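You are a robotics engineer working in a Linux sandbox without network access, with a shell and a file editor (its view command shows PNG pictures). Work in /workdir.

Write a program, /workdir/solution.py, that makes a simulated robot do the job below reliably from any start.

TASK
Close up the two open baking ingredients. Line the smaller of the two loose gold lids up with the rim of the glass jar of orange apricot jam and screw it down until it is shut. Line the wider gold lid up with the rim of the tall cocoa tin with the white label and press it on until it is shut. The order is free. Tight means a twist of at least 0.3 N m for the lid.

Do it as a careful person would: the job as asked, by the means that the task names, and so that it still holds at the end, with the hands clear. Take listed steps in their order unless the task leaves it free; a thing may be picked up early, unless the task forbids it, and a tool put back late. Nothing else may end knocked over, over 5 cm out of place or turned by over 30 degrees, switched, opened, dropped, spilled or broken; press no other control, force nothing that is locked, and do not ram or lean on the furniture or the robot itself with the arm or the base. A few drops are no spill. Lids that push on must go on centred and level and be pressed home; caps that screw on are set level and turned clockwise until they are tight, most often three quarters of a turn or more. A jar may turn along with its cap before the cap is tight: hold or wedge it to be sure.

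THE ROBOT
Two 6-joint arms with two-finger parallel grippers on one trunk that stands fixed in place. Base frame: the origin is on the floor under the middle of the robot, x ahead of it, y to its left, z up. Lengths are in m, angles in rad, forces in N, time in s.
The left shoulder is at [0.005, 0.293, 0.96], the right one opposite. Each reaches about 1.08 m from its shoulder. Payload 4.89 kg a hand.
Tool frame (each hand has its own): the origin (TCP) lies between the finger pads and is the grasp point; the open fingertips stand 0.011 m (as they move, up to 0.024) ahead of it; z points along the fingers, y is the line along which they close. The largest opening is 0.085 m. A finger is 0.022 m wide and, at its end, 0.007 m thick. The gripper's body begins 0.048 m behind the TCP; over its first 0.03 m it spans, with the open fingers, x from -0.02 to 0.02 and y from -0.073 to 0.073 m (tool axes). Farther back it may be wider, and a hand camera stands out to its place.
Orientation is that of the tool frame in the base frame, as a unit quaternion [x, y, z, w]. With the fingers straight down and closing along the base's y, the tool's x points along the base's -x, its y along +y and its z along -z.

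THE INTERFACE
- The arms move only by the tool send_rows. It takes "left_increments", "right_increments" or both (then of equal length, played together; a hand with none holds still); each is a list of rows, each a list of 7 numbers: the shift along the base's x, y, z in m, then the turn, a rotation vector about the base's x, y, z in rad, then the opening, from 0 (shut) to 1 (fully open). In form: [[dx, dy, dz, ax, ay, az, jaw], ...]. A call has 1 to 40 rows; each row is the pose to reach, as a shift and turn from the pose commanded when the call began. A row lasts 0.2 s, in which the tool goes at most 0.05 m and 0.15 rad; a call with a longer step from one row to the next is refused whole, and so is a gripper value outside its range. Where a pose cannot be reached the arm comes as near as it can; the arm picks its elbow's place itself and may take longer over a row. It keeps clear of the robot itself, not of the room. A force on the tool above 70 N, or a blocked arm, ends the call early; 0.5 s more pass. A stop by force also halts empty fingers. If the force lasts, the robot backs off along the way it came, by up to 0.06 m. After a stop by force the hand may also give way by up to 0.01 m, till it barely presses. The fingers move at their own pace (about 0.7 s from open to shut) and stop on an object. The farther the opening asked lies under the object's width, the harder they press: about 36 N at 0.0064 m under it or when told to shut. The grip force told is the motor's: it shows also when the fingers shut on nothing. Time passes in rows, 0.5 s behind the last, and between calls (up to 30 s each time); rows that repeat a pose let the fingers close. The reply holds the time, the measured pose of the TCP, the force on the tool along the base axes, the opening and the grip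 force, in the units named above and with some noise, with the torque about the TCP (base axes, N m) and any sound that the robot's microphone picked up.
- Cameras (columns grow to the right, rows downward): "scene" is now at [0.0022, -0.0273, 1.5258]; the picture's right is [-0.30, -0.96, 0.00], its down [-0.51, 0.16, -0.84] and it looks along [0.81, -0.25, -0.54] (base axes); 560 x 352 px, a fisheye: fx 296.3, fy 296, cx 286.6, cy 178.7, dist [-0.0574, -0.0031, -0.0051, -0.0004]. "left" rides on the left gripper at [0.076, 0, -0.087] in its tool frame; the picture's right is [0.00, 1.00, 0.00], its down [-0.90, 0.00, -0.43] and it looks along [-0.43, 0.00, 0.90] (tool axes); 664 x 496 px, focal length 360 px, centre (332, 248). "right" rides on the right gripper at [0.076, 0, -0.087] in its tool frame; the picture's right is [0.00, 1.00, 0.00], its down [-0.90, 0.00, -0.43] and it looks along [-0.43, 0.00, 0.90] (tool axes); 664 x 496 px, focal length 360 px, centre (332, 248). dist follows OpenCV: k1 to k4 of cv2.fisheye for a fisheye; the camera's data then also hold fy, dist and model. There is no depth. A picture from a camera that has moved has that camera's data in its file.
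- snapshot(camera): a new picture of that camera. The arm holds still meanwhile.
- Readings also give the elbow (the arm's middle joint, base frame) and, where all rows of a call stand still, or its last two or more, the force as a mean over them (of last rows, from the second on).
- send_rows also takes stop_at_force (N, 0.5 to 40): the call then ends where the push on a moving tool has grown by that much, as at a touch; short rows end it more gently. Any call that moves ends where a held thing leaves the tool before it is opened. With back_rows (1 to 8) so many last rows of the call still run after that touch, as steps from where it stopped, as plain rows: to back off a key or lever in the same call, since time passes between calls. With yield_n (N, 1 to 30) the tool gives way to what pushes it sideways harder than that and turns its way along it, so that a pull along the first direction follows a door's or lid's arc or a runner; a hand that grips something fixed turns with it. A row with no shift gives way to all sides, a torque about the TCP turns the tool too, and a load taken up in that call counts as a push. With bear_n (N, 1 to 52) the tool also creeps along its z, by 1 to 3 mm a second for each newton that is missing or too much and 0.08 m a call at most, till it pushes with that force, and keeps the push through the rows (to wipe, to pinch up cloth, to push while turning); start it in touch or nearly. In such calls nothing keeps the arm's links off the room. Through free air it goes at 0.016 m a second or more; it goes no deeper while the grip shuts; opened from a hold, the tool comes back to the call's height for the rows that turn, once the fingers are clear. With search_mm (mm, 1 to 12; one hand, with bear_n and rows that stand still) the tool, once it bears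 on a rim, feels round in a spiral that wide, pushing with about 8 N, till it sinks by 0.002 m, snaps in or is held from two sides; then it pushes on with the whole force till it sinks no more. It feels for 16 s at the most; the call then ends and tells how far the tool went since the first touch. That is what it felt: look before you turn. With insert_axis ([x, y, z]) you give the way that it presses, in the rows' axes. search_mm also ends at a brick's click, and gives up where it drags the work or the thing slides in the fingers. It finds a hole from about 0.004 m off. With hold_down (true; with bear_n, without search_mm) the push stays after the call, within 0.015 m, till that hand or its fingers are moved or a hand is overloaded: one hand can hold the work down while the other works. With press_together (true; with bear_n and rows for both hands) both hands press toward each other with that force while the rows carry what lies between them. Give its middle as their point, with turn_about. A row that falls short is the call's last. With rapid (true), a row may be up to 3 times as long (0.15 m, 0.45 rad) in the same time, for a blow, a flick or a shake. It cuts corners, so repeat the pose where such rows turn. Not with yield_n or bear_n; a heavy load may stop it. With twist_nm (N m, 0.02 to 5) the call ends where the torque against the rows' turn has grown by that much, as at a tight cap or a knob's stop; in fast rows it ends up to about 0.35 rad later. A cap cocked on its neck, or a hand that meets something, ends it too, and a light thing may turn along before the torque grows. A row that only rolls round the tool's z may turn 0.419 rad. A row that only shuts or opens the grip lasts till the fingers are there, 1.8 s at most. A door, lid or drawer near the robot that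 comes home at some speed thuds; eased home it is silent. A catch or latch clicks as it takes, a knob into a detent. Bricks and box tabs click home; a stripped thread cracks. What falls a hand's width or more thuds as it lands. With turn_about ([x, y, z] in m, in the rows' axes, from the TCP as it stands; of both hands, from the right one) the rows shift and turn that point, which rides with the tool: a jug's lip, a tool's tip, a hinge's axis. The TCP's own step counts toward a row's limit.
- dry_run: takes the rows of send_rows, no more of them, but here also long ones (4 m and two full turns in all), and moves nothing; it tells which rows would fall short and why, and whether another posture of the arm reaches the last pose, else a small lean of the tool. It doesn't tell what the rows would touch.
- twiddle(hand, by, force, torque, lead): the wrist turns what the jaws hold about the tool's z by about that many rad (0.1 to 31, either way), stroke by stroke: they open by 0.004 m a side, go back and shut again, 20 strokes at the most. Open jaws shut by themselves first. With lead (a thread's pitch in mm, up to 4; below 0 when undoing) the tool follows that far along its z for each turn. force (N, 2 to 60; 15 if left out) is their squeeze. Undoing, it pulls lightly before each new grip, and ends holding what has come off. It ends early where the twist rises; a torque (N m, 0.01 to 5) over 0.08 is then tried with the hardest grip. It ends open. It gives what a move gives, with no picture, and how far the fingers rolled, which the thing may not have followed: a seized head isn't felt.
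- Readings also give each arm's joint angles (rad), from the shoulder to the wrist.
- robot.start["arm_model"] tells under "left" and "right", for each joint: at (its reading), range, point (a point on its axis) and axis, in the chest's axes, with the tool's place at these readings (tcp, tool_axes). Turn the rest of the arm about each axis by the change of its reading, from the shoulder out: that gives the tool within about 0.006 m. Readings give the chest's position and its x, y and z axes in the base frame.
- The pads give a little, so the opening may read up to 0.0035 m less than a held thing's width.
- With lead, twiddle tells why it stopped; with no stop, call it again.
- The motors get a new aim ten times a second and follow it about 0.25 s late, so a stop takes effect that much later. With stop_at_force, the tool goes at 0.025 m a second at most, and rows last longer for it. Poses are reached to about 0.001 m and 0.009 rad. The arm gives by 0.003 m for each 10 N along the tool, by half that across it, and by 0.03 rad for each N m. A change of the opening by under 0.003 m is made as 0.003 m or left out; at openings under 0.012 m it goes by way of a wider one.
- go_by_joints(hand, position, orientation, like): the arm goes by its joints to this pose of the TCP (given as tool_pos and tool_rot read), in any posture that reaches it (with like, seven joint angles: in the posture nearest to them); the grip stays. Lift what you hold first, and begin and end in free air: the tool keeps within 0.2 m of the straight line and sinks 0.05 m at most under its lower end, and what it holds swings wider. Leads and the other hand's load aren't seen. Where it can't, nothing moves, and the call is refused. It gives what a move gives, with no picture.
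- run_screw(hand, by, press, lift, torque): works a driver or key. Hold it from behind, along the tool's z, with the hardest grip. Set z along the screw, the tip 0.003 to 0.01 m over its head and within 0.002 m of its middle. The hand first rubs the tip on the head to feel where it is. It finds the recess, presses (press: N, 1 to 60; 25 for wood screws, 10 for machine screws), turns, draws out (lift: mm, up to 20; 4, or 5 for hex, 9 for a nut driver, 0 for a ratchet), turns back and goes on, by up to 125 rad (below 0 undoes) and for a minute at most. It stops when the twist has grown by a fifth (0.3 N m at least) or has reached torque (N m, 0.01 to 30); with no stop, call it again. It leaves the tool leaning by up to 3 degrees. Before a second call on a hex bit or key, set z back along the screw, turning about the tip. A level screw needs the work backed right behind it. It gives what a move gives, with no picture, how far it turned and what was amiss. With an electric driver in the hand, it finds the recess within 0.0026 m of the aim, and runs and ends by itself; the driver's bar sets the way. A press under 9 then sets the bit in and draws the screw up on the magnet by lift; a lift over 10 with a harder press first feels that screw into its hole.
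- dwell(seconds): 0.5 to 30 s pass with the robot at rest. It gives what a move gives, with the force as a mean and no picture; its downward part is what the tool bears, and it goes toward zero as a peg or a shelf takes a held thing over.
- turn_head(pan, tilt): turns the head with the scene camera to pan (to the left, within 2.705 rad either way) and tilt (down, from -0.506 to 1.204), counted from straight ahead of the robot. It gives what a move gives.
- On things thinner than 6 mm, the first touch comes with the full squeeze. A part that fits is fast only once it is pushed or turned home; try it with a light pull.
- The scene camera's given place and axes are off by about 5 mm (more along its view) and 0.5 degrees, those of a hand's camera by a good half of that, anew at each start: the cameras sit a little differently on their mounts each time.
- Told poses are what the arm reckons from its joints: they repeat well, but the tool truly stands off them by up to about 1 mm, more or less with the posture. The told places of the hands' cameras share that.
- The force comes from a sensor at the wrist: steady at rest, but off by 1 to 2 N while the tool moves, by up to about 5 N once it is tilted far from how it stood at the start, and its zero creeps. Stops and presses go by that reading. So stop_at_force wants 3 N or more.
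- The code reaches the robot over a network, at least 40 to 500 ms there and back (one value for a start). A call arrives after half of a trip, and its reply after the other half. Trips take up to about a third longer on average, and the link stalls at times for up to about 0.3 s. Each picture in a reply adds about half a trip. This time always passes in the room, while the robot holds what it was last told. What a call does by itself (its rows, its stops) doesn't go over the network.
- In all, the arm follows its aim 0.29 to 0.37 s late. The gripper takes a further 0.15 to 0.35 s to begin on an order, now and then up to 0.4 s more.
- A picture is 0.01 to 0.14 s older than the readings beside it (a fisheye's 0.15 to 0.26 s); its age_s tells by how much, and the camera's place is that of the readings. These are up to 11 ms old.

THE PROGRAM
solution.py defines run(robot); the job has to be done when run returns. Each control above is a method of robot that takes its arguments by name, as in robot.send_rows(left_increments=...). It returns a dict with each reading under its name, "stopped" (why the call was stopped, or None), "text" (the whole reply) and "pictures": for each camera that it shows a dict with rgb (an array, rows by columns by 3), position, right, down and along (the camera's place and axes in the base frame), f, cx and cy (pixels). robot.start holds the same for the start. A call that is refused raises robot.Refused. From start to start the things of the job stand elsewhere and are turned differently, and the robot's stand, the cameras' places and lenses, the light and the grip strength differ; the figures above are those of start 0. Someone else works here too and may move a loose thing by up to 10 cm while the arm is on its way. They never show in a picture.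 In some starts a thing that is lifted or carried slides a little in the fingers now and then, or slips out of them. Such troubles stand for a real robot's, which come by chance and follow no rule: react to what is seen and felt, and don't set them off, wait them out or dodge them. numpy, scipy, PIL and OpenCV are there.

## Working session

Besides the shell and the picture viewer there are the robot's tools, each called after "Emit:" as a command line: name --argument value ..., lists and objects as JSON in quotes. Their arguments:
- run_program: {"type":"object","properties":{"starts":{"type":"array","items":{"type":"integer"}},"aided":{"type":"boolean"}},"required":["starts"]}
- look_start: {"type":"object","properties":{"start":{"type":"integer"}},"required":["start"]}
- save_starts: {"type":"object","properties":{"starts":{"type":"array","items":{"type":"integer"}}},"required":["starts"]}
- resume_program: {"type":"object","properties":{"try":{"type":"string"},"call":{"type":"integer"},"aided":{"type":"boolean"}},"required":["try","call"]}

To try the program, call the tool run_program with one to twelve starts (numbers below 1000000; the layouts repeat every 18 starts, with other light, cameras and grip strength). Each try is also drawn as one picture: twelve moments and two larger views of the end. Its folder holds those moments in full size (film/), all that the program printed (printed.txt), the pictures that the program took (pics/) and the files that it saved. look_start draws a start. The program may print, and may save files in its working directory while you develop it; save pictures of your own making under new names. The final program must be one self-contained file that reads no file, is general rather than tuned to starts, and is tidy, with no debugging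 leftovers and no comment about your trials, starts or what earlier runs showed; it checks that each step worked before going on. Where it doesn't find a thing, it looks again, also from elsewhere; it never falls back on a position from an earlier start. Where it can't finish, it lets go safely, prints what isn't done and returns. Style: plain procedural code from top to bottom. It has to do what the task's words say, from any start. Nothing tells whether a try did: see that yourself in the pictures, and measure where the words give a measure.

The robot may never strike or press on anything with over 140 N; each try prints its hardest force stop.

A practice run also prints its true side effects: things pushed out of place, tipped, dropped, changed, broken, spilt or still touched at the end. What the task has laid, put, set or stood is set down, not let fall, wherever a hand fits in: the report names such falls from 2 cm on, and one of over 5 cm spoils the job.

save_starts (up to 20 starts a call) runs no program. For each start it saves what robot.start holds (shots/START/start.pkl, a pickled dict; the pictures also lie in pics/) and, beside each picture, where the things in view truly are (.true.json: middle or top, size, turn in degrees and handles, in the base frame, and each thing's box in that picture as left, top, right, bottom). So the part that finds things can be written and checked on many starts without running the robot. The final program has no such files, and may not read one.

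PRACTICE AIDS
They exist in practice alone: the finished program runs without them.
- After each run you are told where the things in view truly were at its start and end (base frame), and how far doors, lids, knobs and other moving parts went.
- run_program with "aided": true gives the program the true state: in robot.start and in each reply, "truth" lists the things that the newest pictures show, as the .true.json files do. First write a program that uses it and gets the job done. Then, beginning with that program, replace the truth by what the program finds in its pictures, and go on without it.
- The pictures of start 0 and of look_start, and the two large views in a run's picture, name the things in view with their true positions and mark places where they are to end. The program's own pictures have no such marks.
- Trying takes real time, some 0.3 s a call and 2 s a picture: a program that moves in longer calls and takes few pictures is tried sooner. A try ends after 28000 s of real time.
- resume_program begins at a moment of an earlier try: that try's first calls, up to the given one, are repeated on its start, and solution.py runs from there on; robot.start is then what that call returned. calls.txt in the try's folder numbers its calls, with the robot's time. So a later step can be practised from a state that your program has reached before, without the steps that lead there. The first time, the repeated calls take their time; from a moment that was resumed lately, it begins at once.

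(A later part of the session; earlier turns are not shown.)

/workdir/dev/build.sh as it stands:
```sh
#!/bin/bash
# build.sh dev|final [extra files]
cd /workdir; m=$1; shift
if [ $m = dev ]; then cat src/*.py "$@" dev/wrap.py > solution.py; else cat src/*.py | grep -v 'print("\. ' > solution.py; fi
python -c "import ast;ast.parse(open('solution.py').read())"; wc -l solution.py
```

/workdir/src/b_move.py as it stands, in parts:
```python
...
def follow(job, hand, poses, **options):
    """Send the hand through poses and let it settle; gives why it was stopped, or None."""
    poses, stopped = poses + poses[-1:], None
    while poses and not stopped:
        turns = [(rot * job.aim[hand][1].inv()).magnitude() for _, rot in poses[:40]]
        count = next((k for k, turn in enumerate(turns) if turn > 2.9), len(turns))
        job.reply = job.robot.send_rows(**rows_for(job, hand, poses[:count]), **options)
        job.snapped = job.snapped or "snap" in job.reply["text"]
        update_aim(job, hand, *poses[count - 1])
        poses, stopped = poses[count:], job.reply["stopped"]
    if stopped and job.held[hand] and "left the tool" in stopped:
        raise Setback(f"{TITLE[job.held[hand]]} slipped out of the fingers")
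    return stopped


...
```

Emit:
resume_program --try "040_start88" --call 83 --aided true

```text
start 88: the program ran to its end; ended at 185 s after 1 calls; force stops 0; side effects: cocoa/cap is still touched; picture: runs/050_start88/film.png
truly, at the start (base frame, m): apricot jam jar middle [0.648, -0.144, 0.951], turned 24.0 degrees; cocoa tin middle [0.804, -0.101, 0.963], turned 179.0 degrees; lid middle [0.72, -0.04, 0.907], turned -90.0 degrees; lid middle [0.73, 0.13, 0.909], turned -90.0 degrees
truly, at the end (base frame, m): apricot jam jar middle [0.648, -0.144, 0.951], turned 24.0 degrees; cocoa tin middle [0.804, -0.102, 0.963], turned 178.0 degrees; lid middle [0.804, -0.102, 1.021], turned -98.0 degrees; lid middle [0.72, -0.04, 0.907], turned -90.0 degrees; teaspoon middle [0.934, -0.049, 0.942], turned 23.0 degrees; small bowl middle [0.972, -0.033, 0.925], turned -90.0 degrees; fruit cake middle [1.036, -0.2, 0.93]; cake tin middle [1.035, -0.2, 0.937], turned -90.0 degrees; pastry brush middle [0.962, 0.105, 0.906], turned 4.0 degrees; cherry dish middle [1.122, 0.095, 0.915], turned -90.0 degrees; side plate middle [0.958, 0.279, 0.916], turned -70.0 degrees; side plate middle [0.958, 0.28, 0.91], turned -90.0 degrees
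None [0.8033, -0.1033, 1.054] [0.8, 0.3, 0.4]
None [{'name': 'lid', 'centre': [0.804, -0.102, 1.021], 'size': [0.086, 0.086, 0.018], 'yaw': -98.0, 'tilt': 0, 'foot_top_z': [1.012, 1.03]}]
```

```bash
cd /workdir; cp dev/final_v4.py solution.py
```

```text
(no output)
```

```bash
cd /workdir; sed -i 's/job.snapped = job.snapped or "snap" in job.reply\["text"\]/job.snapped = job.snapped or "snap" in (job.reply.get("heard") or "")/' src/b_move.py; grep -n snapped src/*.py; dev/build.sh final; cp solution.py dev/final_v4.py; awk 'length>120{print FILENAME": "FNR": "length}' solution.py; sed -n 858,882p solution.py
```

```text
src/b_move.py:107:        job.snapped = job.snapped or "snap" in (job.reply.get("heard") or "")
src/g_close.py:9:        job.snapped = False
src/g_close.py:17:    if not job.snapped or proud > SHUT + 0.003:
src/g_close.py:19:    print(f"the cocoa tin is shut: its lid snapped home, with its top {proud * 1000:.1f} mm above the rim")
src/g_close.py:254:                          snapped=False, jar_home=None)
1121 solution.py
    return hand, seat


# ---------------------------------------------------------------- closing the tin

SHUT = 0.003        # the wide lid's top above the rim when it is home


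def close_tin(job):
    """Press the wide lid on, first in the fingers and then from above, until it has been heard to snap home."""
    if not is_set(job, "wide"):
        job.snapped = False
        hand, seat = put_on(job, "wide")
        feel_down(job, hand, tool_height(job, hand) - 0.012, force=30)
        ease_off(job, hand)
        let_go(job, hand, seat)
    proud = press_on(job, "wide", 40) - job.places["tin"][2]
    if proud > HEIGHT["wide"] / 2:
        job.seated.discard("wide")
    if not job.snapped or proud > SHUT + 0.003:
        raise Setback("the wide lid is not home")
    print(f"the cocoa tin is shut: its lid snapped home, with its top {proud * 1000:.1f} mm above the rim")


# ---------------------------------------------------------------- closing the jar
```

Emit:
run_program --starts '[90,91,92,93,94,95,96,97,98]'

```text
start 90: the program ran to its end; ended at 724 s after 310 calls; force stops 0; side effects: none; picture: runs/051_start90/film.png
truly, at the start (base frame, m): apricot jam jar middle [0.775, -0.369, 0.951], turned 165.0 degrees; cocoa tin middle [0.78, 0.02, 0.963], turned -90.0 degrees; lid middle [0.68, 0.13, 0.909], turned -90.0 degrees; lid middle [0.67, -0.04, 0.907], turned -90.0 degrees
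truly, at the end (base frame, m): apricot jam jar middle [0.776, -0.368, 0.951], turned 164.0 degrees; cocoa tin middle [0.78, 0.02, 0.963], turned -90.0 degrees; lid middle [0.78, 0.02, 1.02], turned -90.0 degrees; lid middle [0.776, -0.368, 1.0], turned -13.0 degrees
truly, parts that move: top drawer slides from 0 (shut) to 475 (open) mm: 0 at the start, 0 to 0 on the way, 0 at the end; second drawer slides from 0 (shut) to 475 (open) mm: 0 at the start, 0 to 0 on the way, 0 at the end; left middle cupboard door turns from 0 (shut) to 108 (open) degrees: 0 at the start, 0 to 0 on the way, 0 at the end
setback: the wide lid has slid too far in the fingers
the cocoa tin is shut: its lid snapped home, with its top 2.3 mm above the rim
setback: the small lid has slid too far in the fingers
the jam jar is shut: its lid turned 261 degrees and bore 0.52 N m

start 91: the program ran to its end; ended at 411 s after 183 calls; force stops 0; side effects: none; picture: runs/051_start91/film.png
truly, at the start (base frame, m): apricot jam jar middle [0.598, -0.276, 0.951], turned -135.0 degrees; cocoa tin middle [0.563, -0.157, 0.963], turned 131.0 degrees; lid middle [0.63, 0.13, 0.909], turned -90.0 degrees; lid middle [0.62, -0.04, 0.907], turned -90.0 degrees
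truly, at the end (base frame, m): apricot jam jar middle [0.599, -0.276, 0.951], turned -136.0 degrees; cocoa tin middle [0.562, -0.156, 0.963], turned 130.0 degrees; lid middle [0.599, -0.276, 1.0], turned -28.0 degrees; lid middle [0.562, -0.156, 1.02], turned -96.0 degrees; teaspoon middle [0.834, -0.049, 0.942], turned 23.0 degrees
truly, parts that move: top drawer slides from 0 (shut) to 475 (open) mm: 0 at the start, 0 to 0 on the way, 0 at the end; second drawer slides from 0 (shut) to 475 (open) mm: 0 at the start, 0 to 0 on the way, 0 at the end; left middle cupboard door turns from 0 (shut) to 108 (open) degrees: 0 at the start, 0 to 0 on the way, 0 at the end; right middle cupboard door turns from 0 (shut) to 108 (open) degrees: 0 at the start, 0 to 0 on the way, 0 at the end
the cocoa tin is shut: its lid snapped home, with its top 2.5 mm above the rim
the jam jar is shut: its lid turned 261 degrees and bore 0.52 N m

start 92: the program ran to its end; ended at 456 s after 192 calls; force stops 0; side effects: none; picture: runs/051_start92/film.png
truly, at the start (base frame, m): apricot jam jar middle [0.641, -0.208, 0.951], turned -17.0 degrees; cocoa tin middle [0.73, -0.03, 0.963], turned -90.0 degrees; lid middle [0.63, 0.08, 0.909], turned -90.0 degrees; lid middle [0.62, -0.09, 0.907], turned -90.0 degrees; side plate middle [0.858, 0.229, 0.916], turned -70.0 degrees; side plate middle [0.858, 0.23, 0.91], turned -90.0 degrees; pastry brush middle [0.862, 0.055, 0.906], turned 4.0 degrees; teaspoon middle [0.834, -0.099, 0.942], turned 23.0 degrees
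truly, at the end (base frame, m): apricot jam jar middle [0.638, -0.206, 0.951], turned -18.0 degrees; cocoa tin middle [0.73, -0.03, 0.963], turned -90.0 degrees; lid middle [0.638, -0.206, 1.0], turned -8.0 degrees; lid middle [0.73, -0.03, 1.02], turned -97.0 degrees; teaspoon middle [0.834, -0.099, 0.942], turned 23.0 degrees; side plate middle [0.858, 0.229, 0.916], turned -70.0 degrees
truly, parts that move: top drawer slides from 0 (shut) to 475 (open) mm: 0 at the start, 0 to 0 on the way, 0 at the end; second drawer slides from 0 (shut) to 475 (open) mm: 0 at the start, 0 to 0 on the way, 0 at the end; left middle cupboard door turns from 0 (shut) to 108 (open) degrees: 0 at the start, 0 to 0 on the way, 0 at the end
the cocoa tin is shut: its lid snapped home, with its top 2.7 mm above the rim
the jam jar is shut: its lid turned 261 degrees and bore 0.51 N m

start 93: the program ran to its end; ended at 412 s after 176 calls; force stops 0; side effects: none; picture: runs/051_start93/film.png
truly, at the start (base frame, m): apricot jam jar middle [0.776, -0.223, 0.951], turned -69.0 degrees; cocoa tin middle [0.78, 0.02, 0.963], turned -90.0 degrees; lid middle [0.68, 0.13, 0.909], turned -90.0 degrees; lid middle [0.67, -0.04, 0.907], turned -90.0 degrees
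truly, at the end (base frame, m): apricot jam jar middle [0.776, -0.223, 0.951], turned -70.0 degrees; cocoa tin middle [0.78, 0.02, 0.963], turned -90.0 degrees; lid middle [0.78, 0.02, 1.02], turned -90.0 degrees; lid middle [0.776, -0.223, 1.0], turned -9.0 degrees
truly, parts that move: top drawer slides from 0 (shut) to 475 (open) mm: 0 at the start, 0 to 0 on the way, 0 at the end; second drawer slides from 0 (shut) to 475 (open) mm: 0 at the start, 0 to 0 on the way, 0 at the end; left middle cupboard door turns from 0 (shut) to 108 (open) degrees: 0 at the start, 0 to 0 on the way, 0 at the end
the cocoa tin is shut: its lid snapped home, with its top 2.1 mm above the rim
the jam jar is shut: its lid turned 262 degrees and bore 0.52 N m

start 94: the program ran to its end; ended at 384 s after 173 calls; force stops 0; side effects: none; picture: runs/051_start94/film.png
truly, at the start (base frame, m): apricot jam jar middle [0.824, -0.192, 0.951], turned -14.0 degrees; cocoa tin middle [0.83, 0.02, 0.963], turned -90.0 degrees; lid middle [0.72, -0.04, 0.907], turned -90.0 degrees; lid middle [0.73, 0.13, 0.909], turned -90.0 degrees
truly, at the end (base frame, m): apricot jam jar middle [0.824, -0.191, 0.951], turned -13.0 degrees; cocoa tin middle [0.83, 0.02, 0.963], turned -90.0 degrees; lid middle [0.83, 0.02, 1.02], turned -89.0 degrees; lid middle [0.824, -0.191, 1.0], turned 59.0 degrees
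truly, parts that move: top drawer slides from 0 (shut) to 475 (open) mm: 0 at the start, 0 to 0 on the way, 0 at the end; second drawer slides from 0 (shut) to 475 (open) mm: 0 at the start, 0 to 0 on the way, 0 at the end; left middle cupboard door turns from 0 (shut) to 108 (open) degrees: 0 at the start, 0 to 0 on the way, 0 at the end
the cocoa tin is shut: its lid snapped home, with its top 2.9 mm above the rim
the jam jar is shut: its lid turned 266 degrees and bore 0.51 N m

start 95: the program ran to its end; ended at 422 s after 186 calls; force stops 0; side effects: none; picture: runs/051_start95/film.png
truly, at the start (base frame, m): apricot jam jar middle [0.77, -0.224, 0.951], turned 151.0 degrees; cocoa tin middle [0.78, -0.03, 0.963], turned -90.0 degrees; lid middle [0.68, 0.08, 0.909], turned -90.0 degrees; lid middle [0.67, -0.09, 0.907], turned -90.0 degrees
truly, at the end (base frame, m): apricot jam jar middle [0.771, -0.222, 0.951], turned 150.0 degrees; cocoa tin middle [0.78, -0.03, 0.963], turned -90.0 degrees; lid middle [0.771, -0.222, 1.0], turned -8.0 degrees; lid middle [0.78, -0.03, 1.02], turned -89.0 degrees
truly, parts that move: top drawer slides from 0 (shut) to 475 (open) mm: 0 at the start, 0 to 0 on the way, 0 at the end; second drawer slides from 0 (shut) to 475 (open) mm: 0 at the start, 0 to 0 on the way, 0 at the end; left middle cupboard door turns from 0 (shut) to 108 (open) degrees: 0 at the start, 0 to 0 on the way, 0 at the end
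the cocoa tin is shut: its lid snapped home, with its top 3.0 mm above the rim
the jam jar is shut: its lid turned 261 degrees and bore 0.52 N m

start 96: the program ran to its end; ended at 451 s after 183 calls; force stops 0; side effects: none; picture: runs/051_start96/film.png
truly, at the start (base frame, m): apricot jam jar middle [0.787, -0.227, 0.951], turned 155.0 degrees; cocoa tin middle [0.78, -0.03, 0.963], turned -90.0 degrees; lid middle [0.68, 0.08, 0.909], turned -90.0 degrees; lid middle [0.67, -0.09, 0.907], turned -90.0 degrees
truly, at the end (base frame, m): apricot jam jar middle [0.787, -0.226, 0.951], turned 154.0 degrees; cocoa tin middle [0.78, -0.03, 0.963], turned -90.0 degrees; lid middle [0.787, -0.226, 1.0], turned -8.0 degrees; lid middle [0.78, -0.03, 1.02], turned -91.0 degrees
truly, parts that move: top drawer slides from 0 (shut) to 475 (open) mm: 0 at the start, 0 to 0 on the way, 0 at the end; second drawer slides from 0 (shut) to 475 (open) mm: 0 at the start, 0 to 0 on the way, 0 at the end; left middle cupboard door turns from 0 (shut) to 108 (open) degrees: 0 at the start, 0 to 0 on the way, 0 at the end
the cocoa tin is shut: its lid snapped home, with its top 3.2 mm above the rim
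the jam jar is shut: its lid turned 262 degrees and bore 0.52 N m

start 97: the program ran to its end; ended at 434 s after 191 calls; force stops 0; side effects: none; picture: runs/051_start97/film.png
truly, at the start (base frame, m): apricot jam jar middle [0.631, -0.337, 0.951], turned 178.0 degrees; cocoa tin middle [0.83, -0.03, 0.963], turned -90.0 degrees; lid middle [0.72, -0.09, 0.907], turned -90.0 degrees
truly, at the end (base frame, m): apricot jam jar middle [0.632, -0.338, 0.951], turned 178.0 degrees; cocoa tin middle [0.83, -0.03, 0.963], turned -90.0 degrees; lid middle [0.632, -0.338, 1.0], turned -32.0 degrees; lid middle [0.83, -0.03, 1.02], turned -91.0 degrees
truly, parts that move: top drawer slides from 0 (shut) to 475 (open) mm: 0 at the start, 0 to 0 on the way, 0 at the end; second drawer slides from 0 (shut) to 475 (open) mm: 0 at the start, 0 to 0 on the way, 0 at the end; left middle cupboard door turns from 0 (shut) to 108 (open) degrees: 0 at the start, 0 to 0 on the way, 0 at the end; right middle cupboard door turns from 0 (shut) to 108 (open) degrees: 0 at the start, 0 to 0 on the way, 0 at the end
the cocoa tin is shut: its lid snapped home, with its top 2.2 mm above the rim
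the jam jar is shut: its lid turned 274 degrees and bore 0.51 N m

start 98: the program ran to its end; ended at 461 s after 174 calls; force stops 0; side effects: none; picture: runs/051_start98/film.png
truly, at the start (base frame, m): apricot jam jar middle [0.665, -0.203, 0.951], turned -22.0 degrees; cocoa tin middle [0.73, 0.02, 0.963], turned -90.0 degrees; lid middle [0.62, -0.04, 0.907], turned -90.0 degrees; lid middle [0.63, 0.13, 0.909], turned -90.0 degrees; teaspoon middle [0.834, -0.049, 0.942], turned 23.0 degrees
truly, at the end (base frame, m): apricot jam jar middle [0.664, -0.202, 0.951], turned -23.0 degrees; cocoa tin middle [0.73, 0.02, 0.963], turned -90.0 degrees; lid middle [0.664, -0.202, 1.0], turned -5.0 degrees; lid middle [0.73, 0.02, 1.02], turned -84.0 degrees; teaspoon middle [0.834, -0.049, 0.942], turned 23.0 degrees
truly, parts that move: top drawer slides from 0 (shut) to 475 (open) mm: 0 at the start, 0 to 0 on the way, 0 at the end; second drawer slides from 0 (shut) to 475 (open) mm: 0 at the start, 0 to 0 on the way, 0 at the end; left middle cupboard door turns from 0 (shut) to 108 (open) degrees: 0 at the start, 0 to 0 on the way, 0 at the end
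the cocoa tin is shut: its lid snapped home, with its top 2.2 mm above the rim
the jam jar is shut: its lid turned 261 degrees and bore 0.52 N m
```

Emit:
run_program --starts '[99,100,101,102,103,104,105,106,107]'

```text
start 99: the program ran to its end; ended at 404 s after 184 calls; force stops 0; side effects: none; picture: runs/052_start99/film.png
truly, at the start (base frame, m): apricot jam jar middle [0.702, -0.208, 0.951], turned 104.0 degrees; cocoa tin middle [0.78, -0.03, 0.963], turned -90.0 degrees; lid middle [0.68, 0.08, 0.909], turned -90.0 degrees; lid middle [0.67, -0.09, 0.907], turned -90.0 degrees
truly, at the end (base frame, m): apricot jam jar middle [0.701, -0.207, 0.951], turned 103.0 degrees; cocoa tin middle [0.78, -0.03, 0.963], turned -90.0 degrees; lid middle [0.701, -0.207, 1.0], turned -15.0 degrees; lid middle [0.78, -0.03, 1.02], turned -89.0 degrees
truly, parts that move: top drawer slides from 0 (shut) to 475 (open) mm: 0 at the start, 0 to 0 on the way, 0 at the end; second drawer slides from 0 (shut) to 475 (open) mm: 0 at the start, 0 to 0 on the way, 0 at the end; left middle cupboard door turns from 0 (shut) to 108 (open) degrees: 0 at the start, 0 to 0 on the way, 0 at the end
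the cocoa tin is shut: its lid snapped home, with its top 2.5 mm above the rim
the jam jar is shut: its lid turned 261 degrees and bore 0.52 N m

start 100: the program ran to its end; ended at 389 s after 172 calls; force stops 0; side effects: none; picture: runs/052_start100/film.png
truly, at the start (base frame, m): apricot jam jar middle [0.649, -0.259, 0.951], turned -12.0 degrees; cocoa tin middle [0.837, -0.158, 0.963], turned -113.0 degrees; lid middle [0.73, 0.13, 0.909], turned -90.0 degrees; lid middle [0.72, -0.04, 0.907], turned -90.0 degrees
truly, at the end (base frame, m): apricot jam jar middle [0.649, -0.257, 0.951], turned -11.0 degrees; cocoa tin middle [0.837, -0.159, 0.963], turned -112.0 degrees; lid middle [0.649, -0.257, 1.0], turned -14.0 degrees; lid middle [0.837, -0.159, 1.02], turned -89.0 degrees
truly, parts that move: top drawer slides from 0 (shut) to 475 (open) mm: 0 at the start, 0 to 0 on the way, 0 at the end; second drawer slides from 0 (shut) to 475 (open) mm: 0 at the start, 0 to 0 on the way, 0 at the end; left middle cupboard door turns from 0 (shut) to 108 (open) degrees: 0 at the start, 0 to 0 on the way, 0 at the end
the cocoa tin is shut: its lid snapped home, with its top 2.6 mm above the rim
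the jam jar is shut: its lid turned 274 degrees and bore 0.51 N m

start 101: the program ran to its end; ended at 475 s after 202 calls; force stops 0; side effects: none; picture: runs/052_start101/film.png
truly, at the start (base frame, m): apricot jam jar middle [0.802, -0.341, 0.951], turned -149.0 degrees; cocoa tin middle [0.78, 0.07, 0.963], turned -90.0 degrees; lid middle [0.68, 0.18, 0.909], turned -90.0 degrees; lid middle [0.67, 0.01, 0.907], turned -90.0 degrees
truly, at the end (base frame, m): apricot jam jar middle [0.803, -0.341, 0.951], turned -149.0 degrees; cocoa tin middle [0.779, 0.07, 0.963], turned -91.0 degrees; lid middle [0.779, 0.07, 1.02], turned -48.0 degrees; lid middle [0.803, -0.341, 1.0], turned -23.0 degrees
truly, parts that move: top drawer slides from 0 (shut) to 475 (open) mm: 0 at the start, 0 to 0 on the way, 0 at the end; second drawer slides from 0 (shut) to 475 (open) mm: 0 at the start, 0 to 0 on the way, 0 at the end; left middle cupboard door turns from 0 (shut) to 108 (open) degrees: 0 at the start, 0 to 0 on the way, 0 at the end; right cupboard drawer slides from 0 (shut) to 475 (open) mm: 0 at the start, 0 to 0 on the way, 0 at the end
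the cocoa tin is shut: its lid snapped home, with its top 2.2 mm above the rim
the jam jar is shut: its lid turned 274 degrees and bore 0.52 N m

start 102: the program ran to its end; ended at 414 s after 184 calls; force stops 0; side effects: none; picture: runs/052_start102/film.png
truly, at the start (base frame, m): apricot jam jar middle [0.684, -0.411, 0.951], turned 30.0 degrees; cocoa tin middle [0.759, -0.036, 0.963], turned -103.0 degrees; lid middle [0.67, -0.09, 0.907], turned -90.0 degrees
truly, at the end (base frame, m): apricot jam jar middle [0.683, -0.411, 0.951], turned 30.0 degrees; cocoa tin middle [0.759, -0.036, 0.963], turned -103.0 degrees; lid middle [0.683, -0.411, 1.0], turned 28.0 degrees; lid middle [0.759, -0.036, 1.02], turned -85.0 degrees
truly, parts that move: top drawer slides from 0 (shut) to 475 (open) mm: 0 at the start, 0 to 0 on the way, 0 at the end; second drawer slides from 0 (shut) to 475 (open) mm: 0 at the start, 0 to 0 on the way, 0 at the end; left middle cupboard door turns from 0 (shut) to 108 (open) degrees: 0 at the start, 0 to 0 on the way, 0 at the end; right middle cupboard door turns from 0 (shut) to 108 (open) degrees: 0 at the start, 0 to 0 on the way, 0 at the end
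the cocoa tin is shut: its lid snapped home, with its top 2.0 mm above the rim
the jam jar is shut: its lid turned 274 degrees and bore 0.53 N m

start 103: the program ran to its end; ended at 426 s after 193 calls; force stops 0; side effects: none; picture: runs/052_start103/film.png
truly, at the start (base frame, m): apricot jam jar middle [0.663, -0.336, 0.951], turned 153.0 degrees; cocoa tin middle [0.733, 0.233, 0.963], turned -80.0 degrees; lid middle [0.73, 0.13, 0.909], turned -90.0 degrees; lid middle [0.72, -0.04, 0.907], turned -90.0 degrees
truly, at the end (base frame, m): apricot jam jar middle [0.662, -0.338, 0.951], turned 153.0 degrees; cocoa tin middle [0.732, 0.232, 0.963], turned -80.0 degrees; lid middle [0.662, -0.338, 1.0], turned -9.0 degrees; lid middle [0.732, 0.232, 1.02], turned -91.0 degrees
truly, parts that move: top drawer slides from 0 (shut) to 475 (open) mm: 0 at the start, 0 to 0 on the way, 0 at the end; second drawer slides from 0 (shut) to 475 (open) mm: 0 at the start, 0 to 0 on the way, 0 at the end; left middle cupboard door turns from 0 (shut) to 108 (open) degrees: 0 at the start, 0 to 0 on the way, 0 at the end; right middle cupboard door turns from 0 (shut) to 108 (open) degrees: 0 at the start, 0 to 0 on the way, 0 at the end
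the cocoa tin is shut: its lid snapped home, with its top 2.2 mm above the rim
the jam jar is shut: its lid turned 275 degrees and bore 0.52 N m

start 104: the program ran to its end; ended at 418 s after 202 calls; force stops 0; side effects: none; picture: runs/052_start104/film.png
truly, at the start (base frame, m): apricot jam jar middle [0.595, -0.154, 0.951], turned 93.0 degrees; cocoa tin middle [0.73, 0.02, 0.963], turned -90.0 degrees; lid middle [0.63, 0.13, 0.909], turned -90.0 degrees; lid middle [0.62, -0.04, 0.907], turned -90.0 degrees
truly, at the end (base frame, m): apricot jam jar middle [0.592, -0.15, 0.951], turned 91.0 degrees; cocoa tin middle [0.73, 0.02, 0.963], turned -90.0 degrees; lid middle [0.592, -0.15, 1.0], turned -28.0 degrees; lid middle [0.73, 0.02, 1.02], turned -91.0 degrees; teaspoon middle [0.834, -0.049, 0.942], turned 23.0 degrees
truly, parts that move: top drawer slides from 0 (shut) to 475 (open) mm: 0 at the start, 0 to 0 on the way, 0 at the end; second drawer slides from 0 (shut) to 475 (open) mm: 0 at the start, 0 to 0 on the way, 0 at the end; left middle cupboard door turns from 0 (shut) to 108 (open) degrees: 0 at the start, 0 to 0 on the way, 0 at the end
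the cocoa tin is shut: its lid snapped home, with its top 2.7 mm above the rim
the jam jar is shut: its lid turned 261 degrees and bore 0.51 N m

start 105: the program ran to its end; ended at 436 s after 196 calls; force stops 0; side effects: none; picture: runs/052_start105/film.png
truly, at the start (base frame, m): apricot jam jar middle [0.703, -0.286, 0.951], turned -150.0 degrees; cocoa tin middle [0.743, -0.168, 0.963], turned -148.0 degrees; lid middle [0.68, 0.13, 0.909], turned -90.0 degrees; lid middle [0.67, -0.04, 0.907], turned -90.0 degrees
truly, at the end (base frame, m): apricot jam jar middle [0.703, -0.286, 0.951], turned -152.0 degrees; cocoa tin middle [0.742, -0.168, 0.963], turned -148.0 degrees; lid middle [0.703, -0.286, 1.0], turned -50.0 degrees; lid middle [0.742, -0.168, 1.02], turned -82.0 degrees
truly, parts that move: top drawer slides from 0 (shut) to 475 (open) mm: 0 at the start, 0 to 0 on the way, 0 at the end; second drawer slides from 0 (shut) to 475 (open) mm: 0 at the start, 0 to 0 on the way, 0 at the end; left middle cupboard door turns from 0 (shut) to 108 (open) degrees: 0 at the start, 0 to 0 on the way, 0 at the end
the cocoa tin is shut: its lid snapped home, with its top 2.2 mm above the rim
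the jam jar is shut: its lid turned 263 degrees and bore 0.51 N m

start 106: the program ran to its end; ended at 436 s after 186 calls; force stops 0; side effects: none; picture: runs/052_start106/film.png
truly, at the start (base frame, m): apricot jam jar middle [0.648, -0.144, 0.951], turned 24.0 degrees; cocoa tin middle [0.804, -0.101, 0.963], turned 179.0 degrees; lid middle [0.73, 0.13, 0.909], turned -90.0 degrees; lid middle [0.72, -0.04, 0.907], turned -90.0 degrees
truly, at the end (base frame, m): apricot jam jar middle [0.648, -0.145, 0.951], turned 22.0 degrees; cocoa tin middle [0.804, -0.101, 0.963], turned 179.0 degrees; lid middle [0.648, -0.145, 1.0], turned -36.0 degrees; lid middle [0.804, -0.101, 1.02], turned -90.0 degrees
truly, parts that move: top drawer slides from 0 (shut) to 475 (open) mm: 0 at the start, 0 to 0 on the way, 0 at the end; second drawer slides from 0 (shut) to 475 (open) mm: 0 at the start, 0 to 0 on the way, 0 at the end; left middle cupboard door turns from 0 (shut) to 108 (open) degrees: 0 at the start, 0 to 0 on the way, 0 at the end
the cocoa tin is shut: its lid snapped home, with its top 2.3 mm above the rim
the jam jar is shut: its lid turned 274 degrees and bore 0.51 N m

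start 107: the program ran to its end; ended at 419 s after 180 calls; force stops 0; side effects: none; picture: runs/052_start107/film.png
truly, at the start (base frame, m): apricot jam jar middle [0.679, -0.263, 0.951], turned -98.0 degrees; cocoa tin middle [0.78, 0.02, 0.963], turned -90.0 degrees; lid middle [0.67, -0.04, 0.907], turned -90.0 degrees; lid middle [0.68, 0.13, 0.909], turned -90.0 degrees
truly, at the end (base frame, m): apricot jam jar middle [0.679, -0.264, 0.951], turned -100.0 degrees; cocoa tin middle [0.779, 0.02, 0.963], turned -90.0 degrees; lid middle [0.679, -0.264, 1.0], turned -5.0 degrees; lid middle [0.779, 0.02, 1.02], turned -90.0 degrees
truly, parts that move: top drawer slides from 0 (shut) to 475 (open) mm: 0 at the start, 0 to 0 on the way, 0 at the end; second drawer slides from 0 (shut) to 475 (open) mm: 0 at the start, 0 to 0 on the way, 0 at the end; left middle cupboard door turns from 0 (shut) to 108 (open) degrees: 0 at the start, 0 to 0 on the way, 0 at the end
the cocoa tin is shut: its lid snapped home, with its top 2.4 mm above the rim
the jam jar is shut: its lid turned 261 degrees and bore 0.52 N m
```

```bash
cd /workdir; cmp solution.py runs/052_start107/solution.py && echo "solution.py is the build that was run"; grep -c 'print("\. ' solution.py; grep -l setback runs/05[12]_*/printed.txt
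```

```text
solution.py is the build that was run
0
runs/051_start90/printed.txt
```

View /workdir/runs/052_start104/film.png

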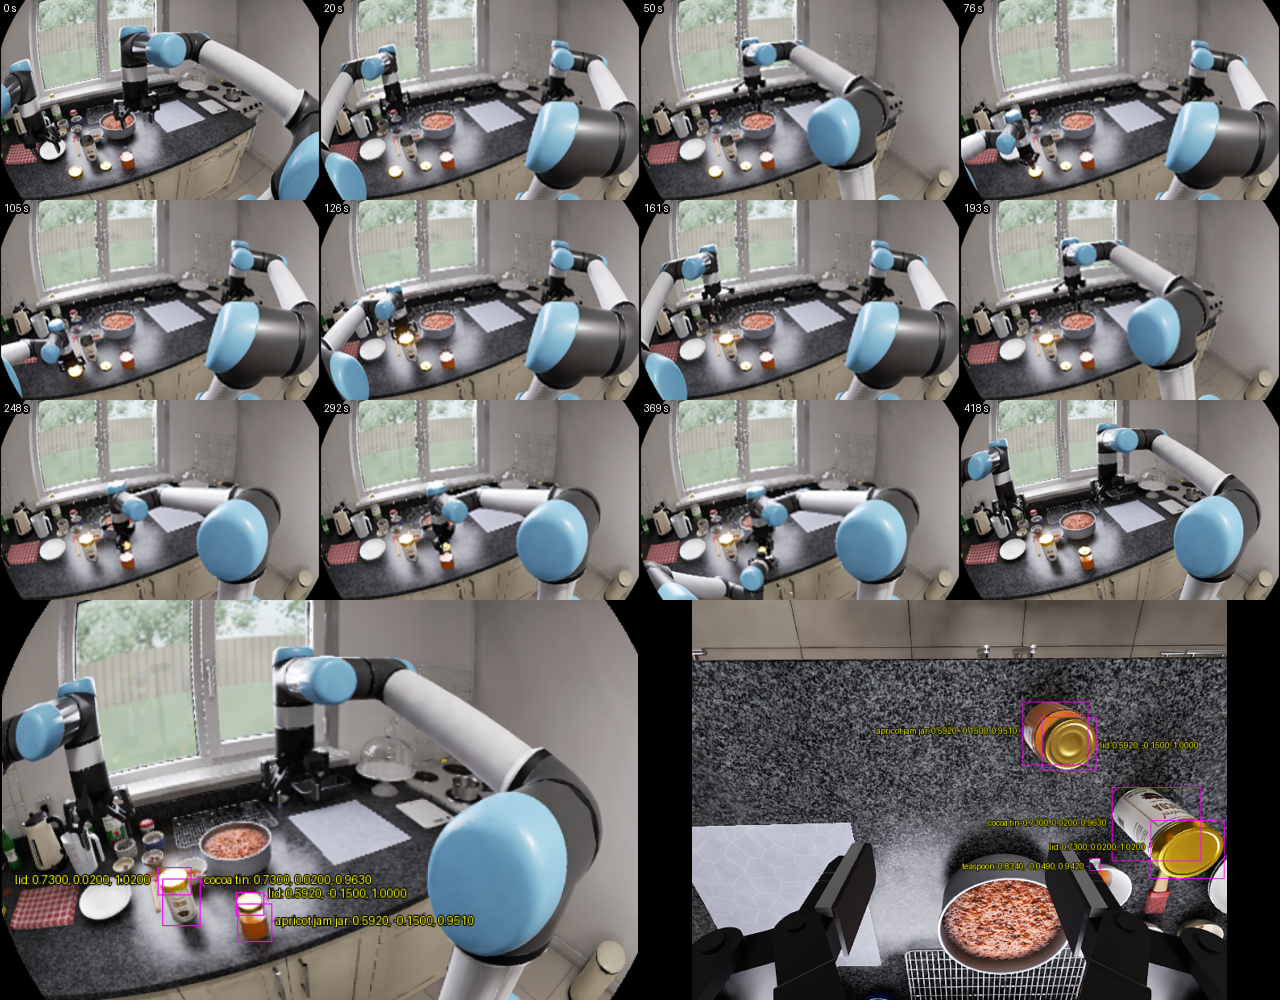

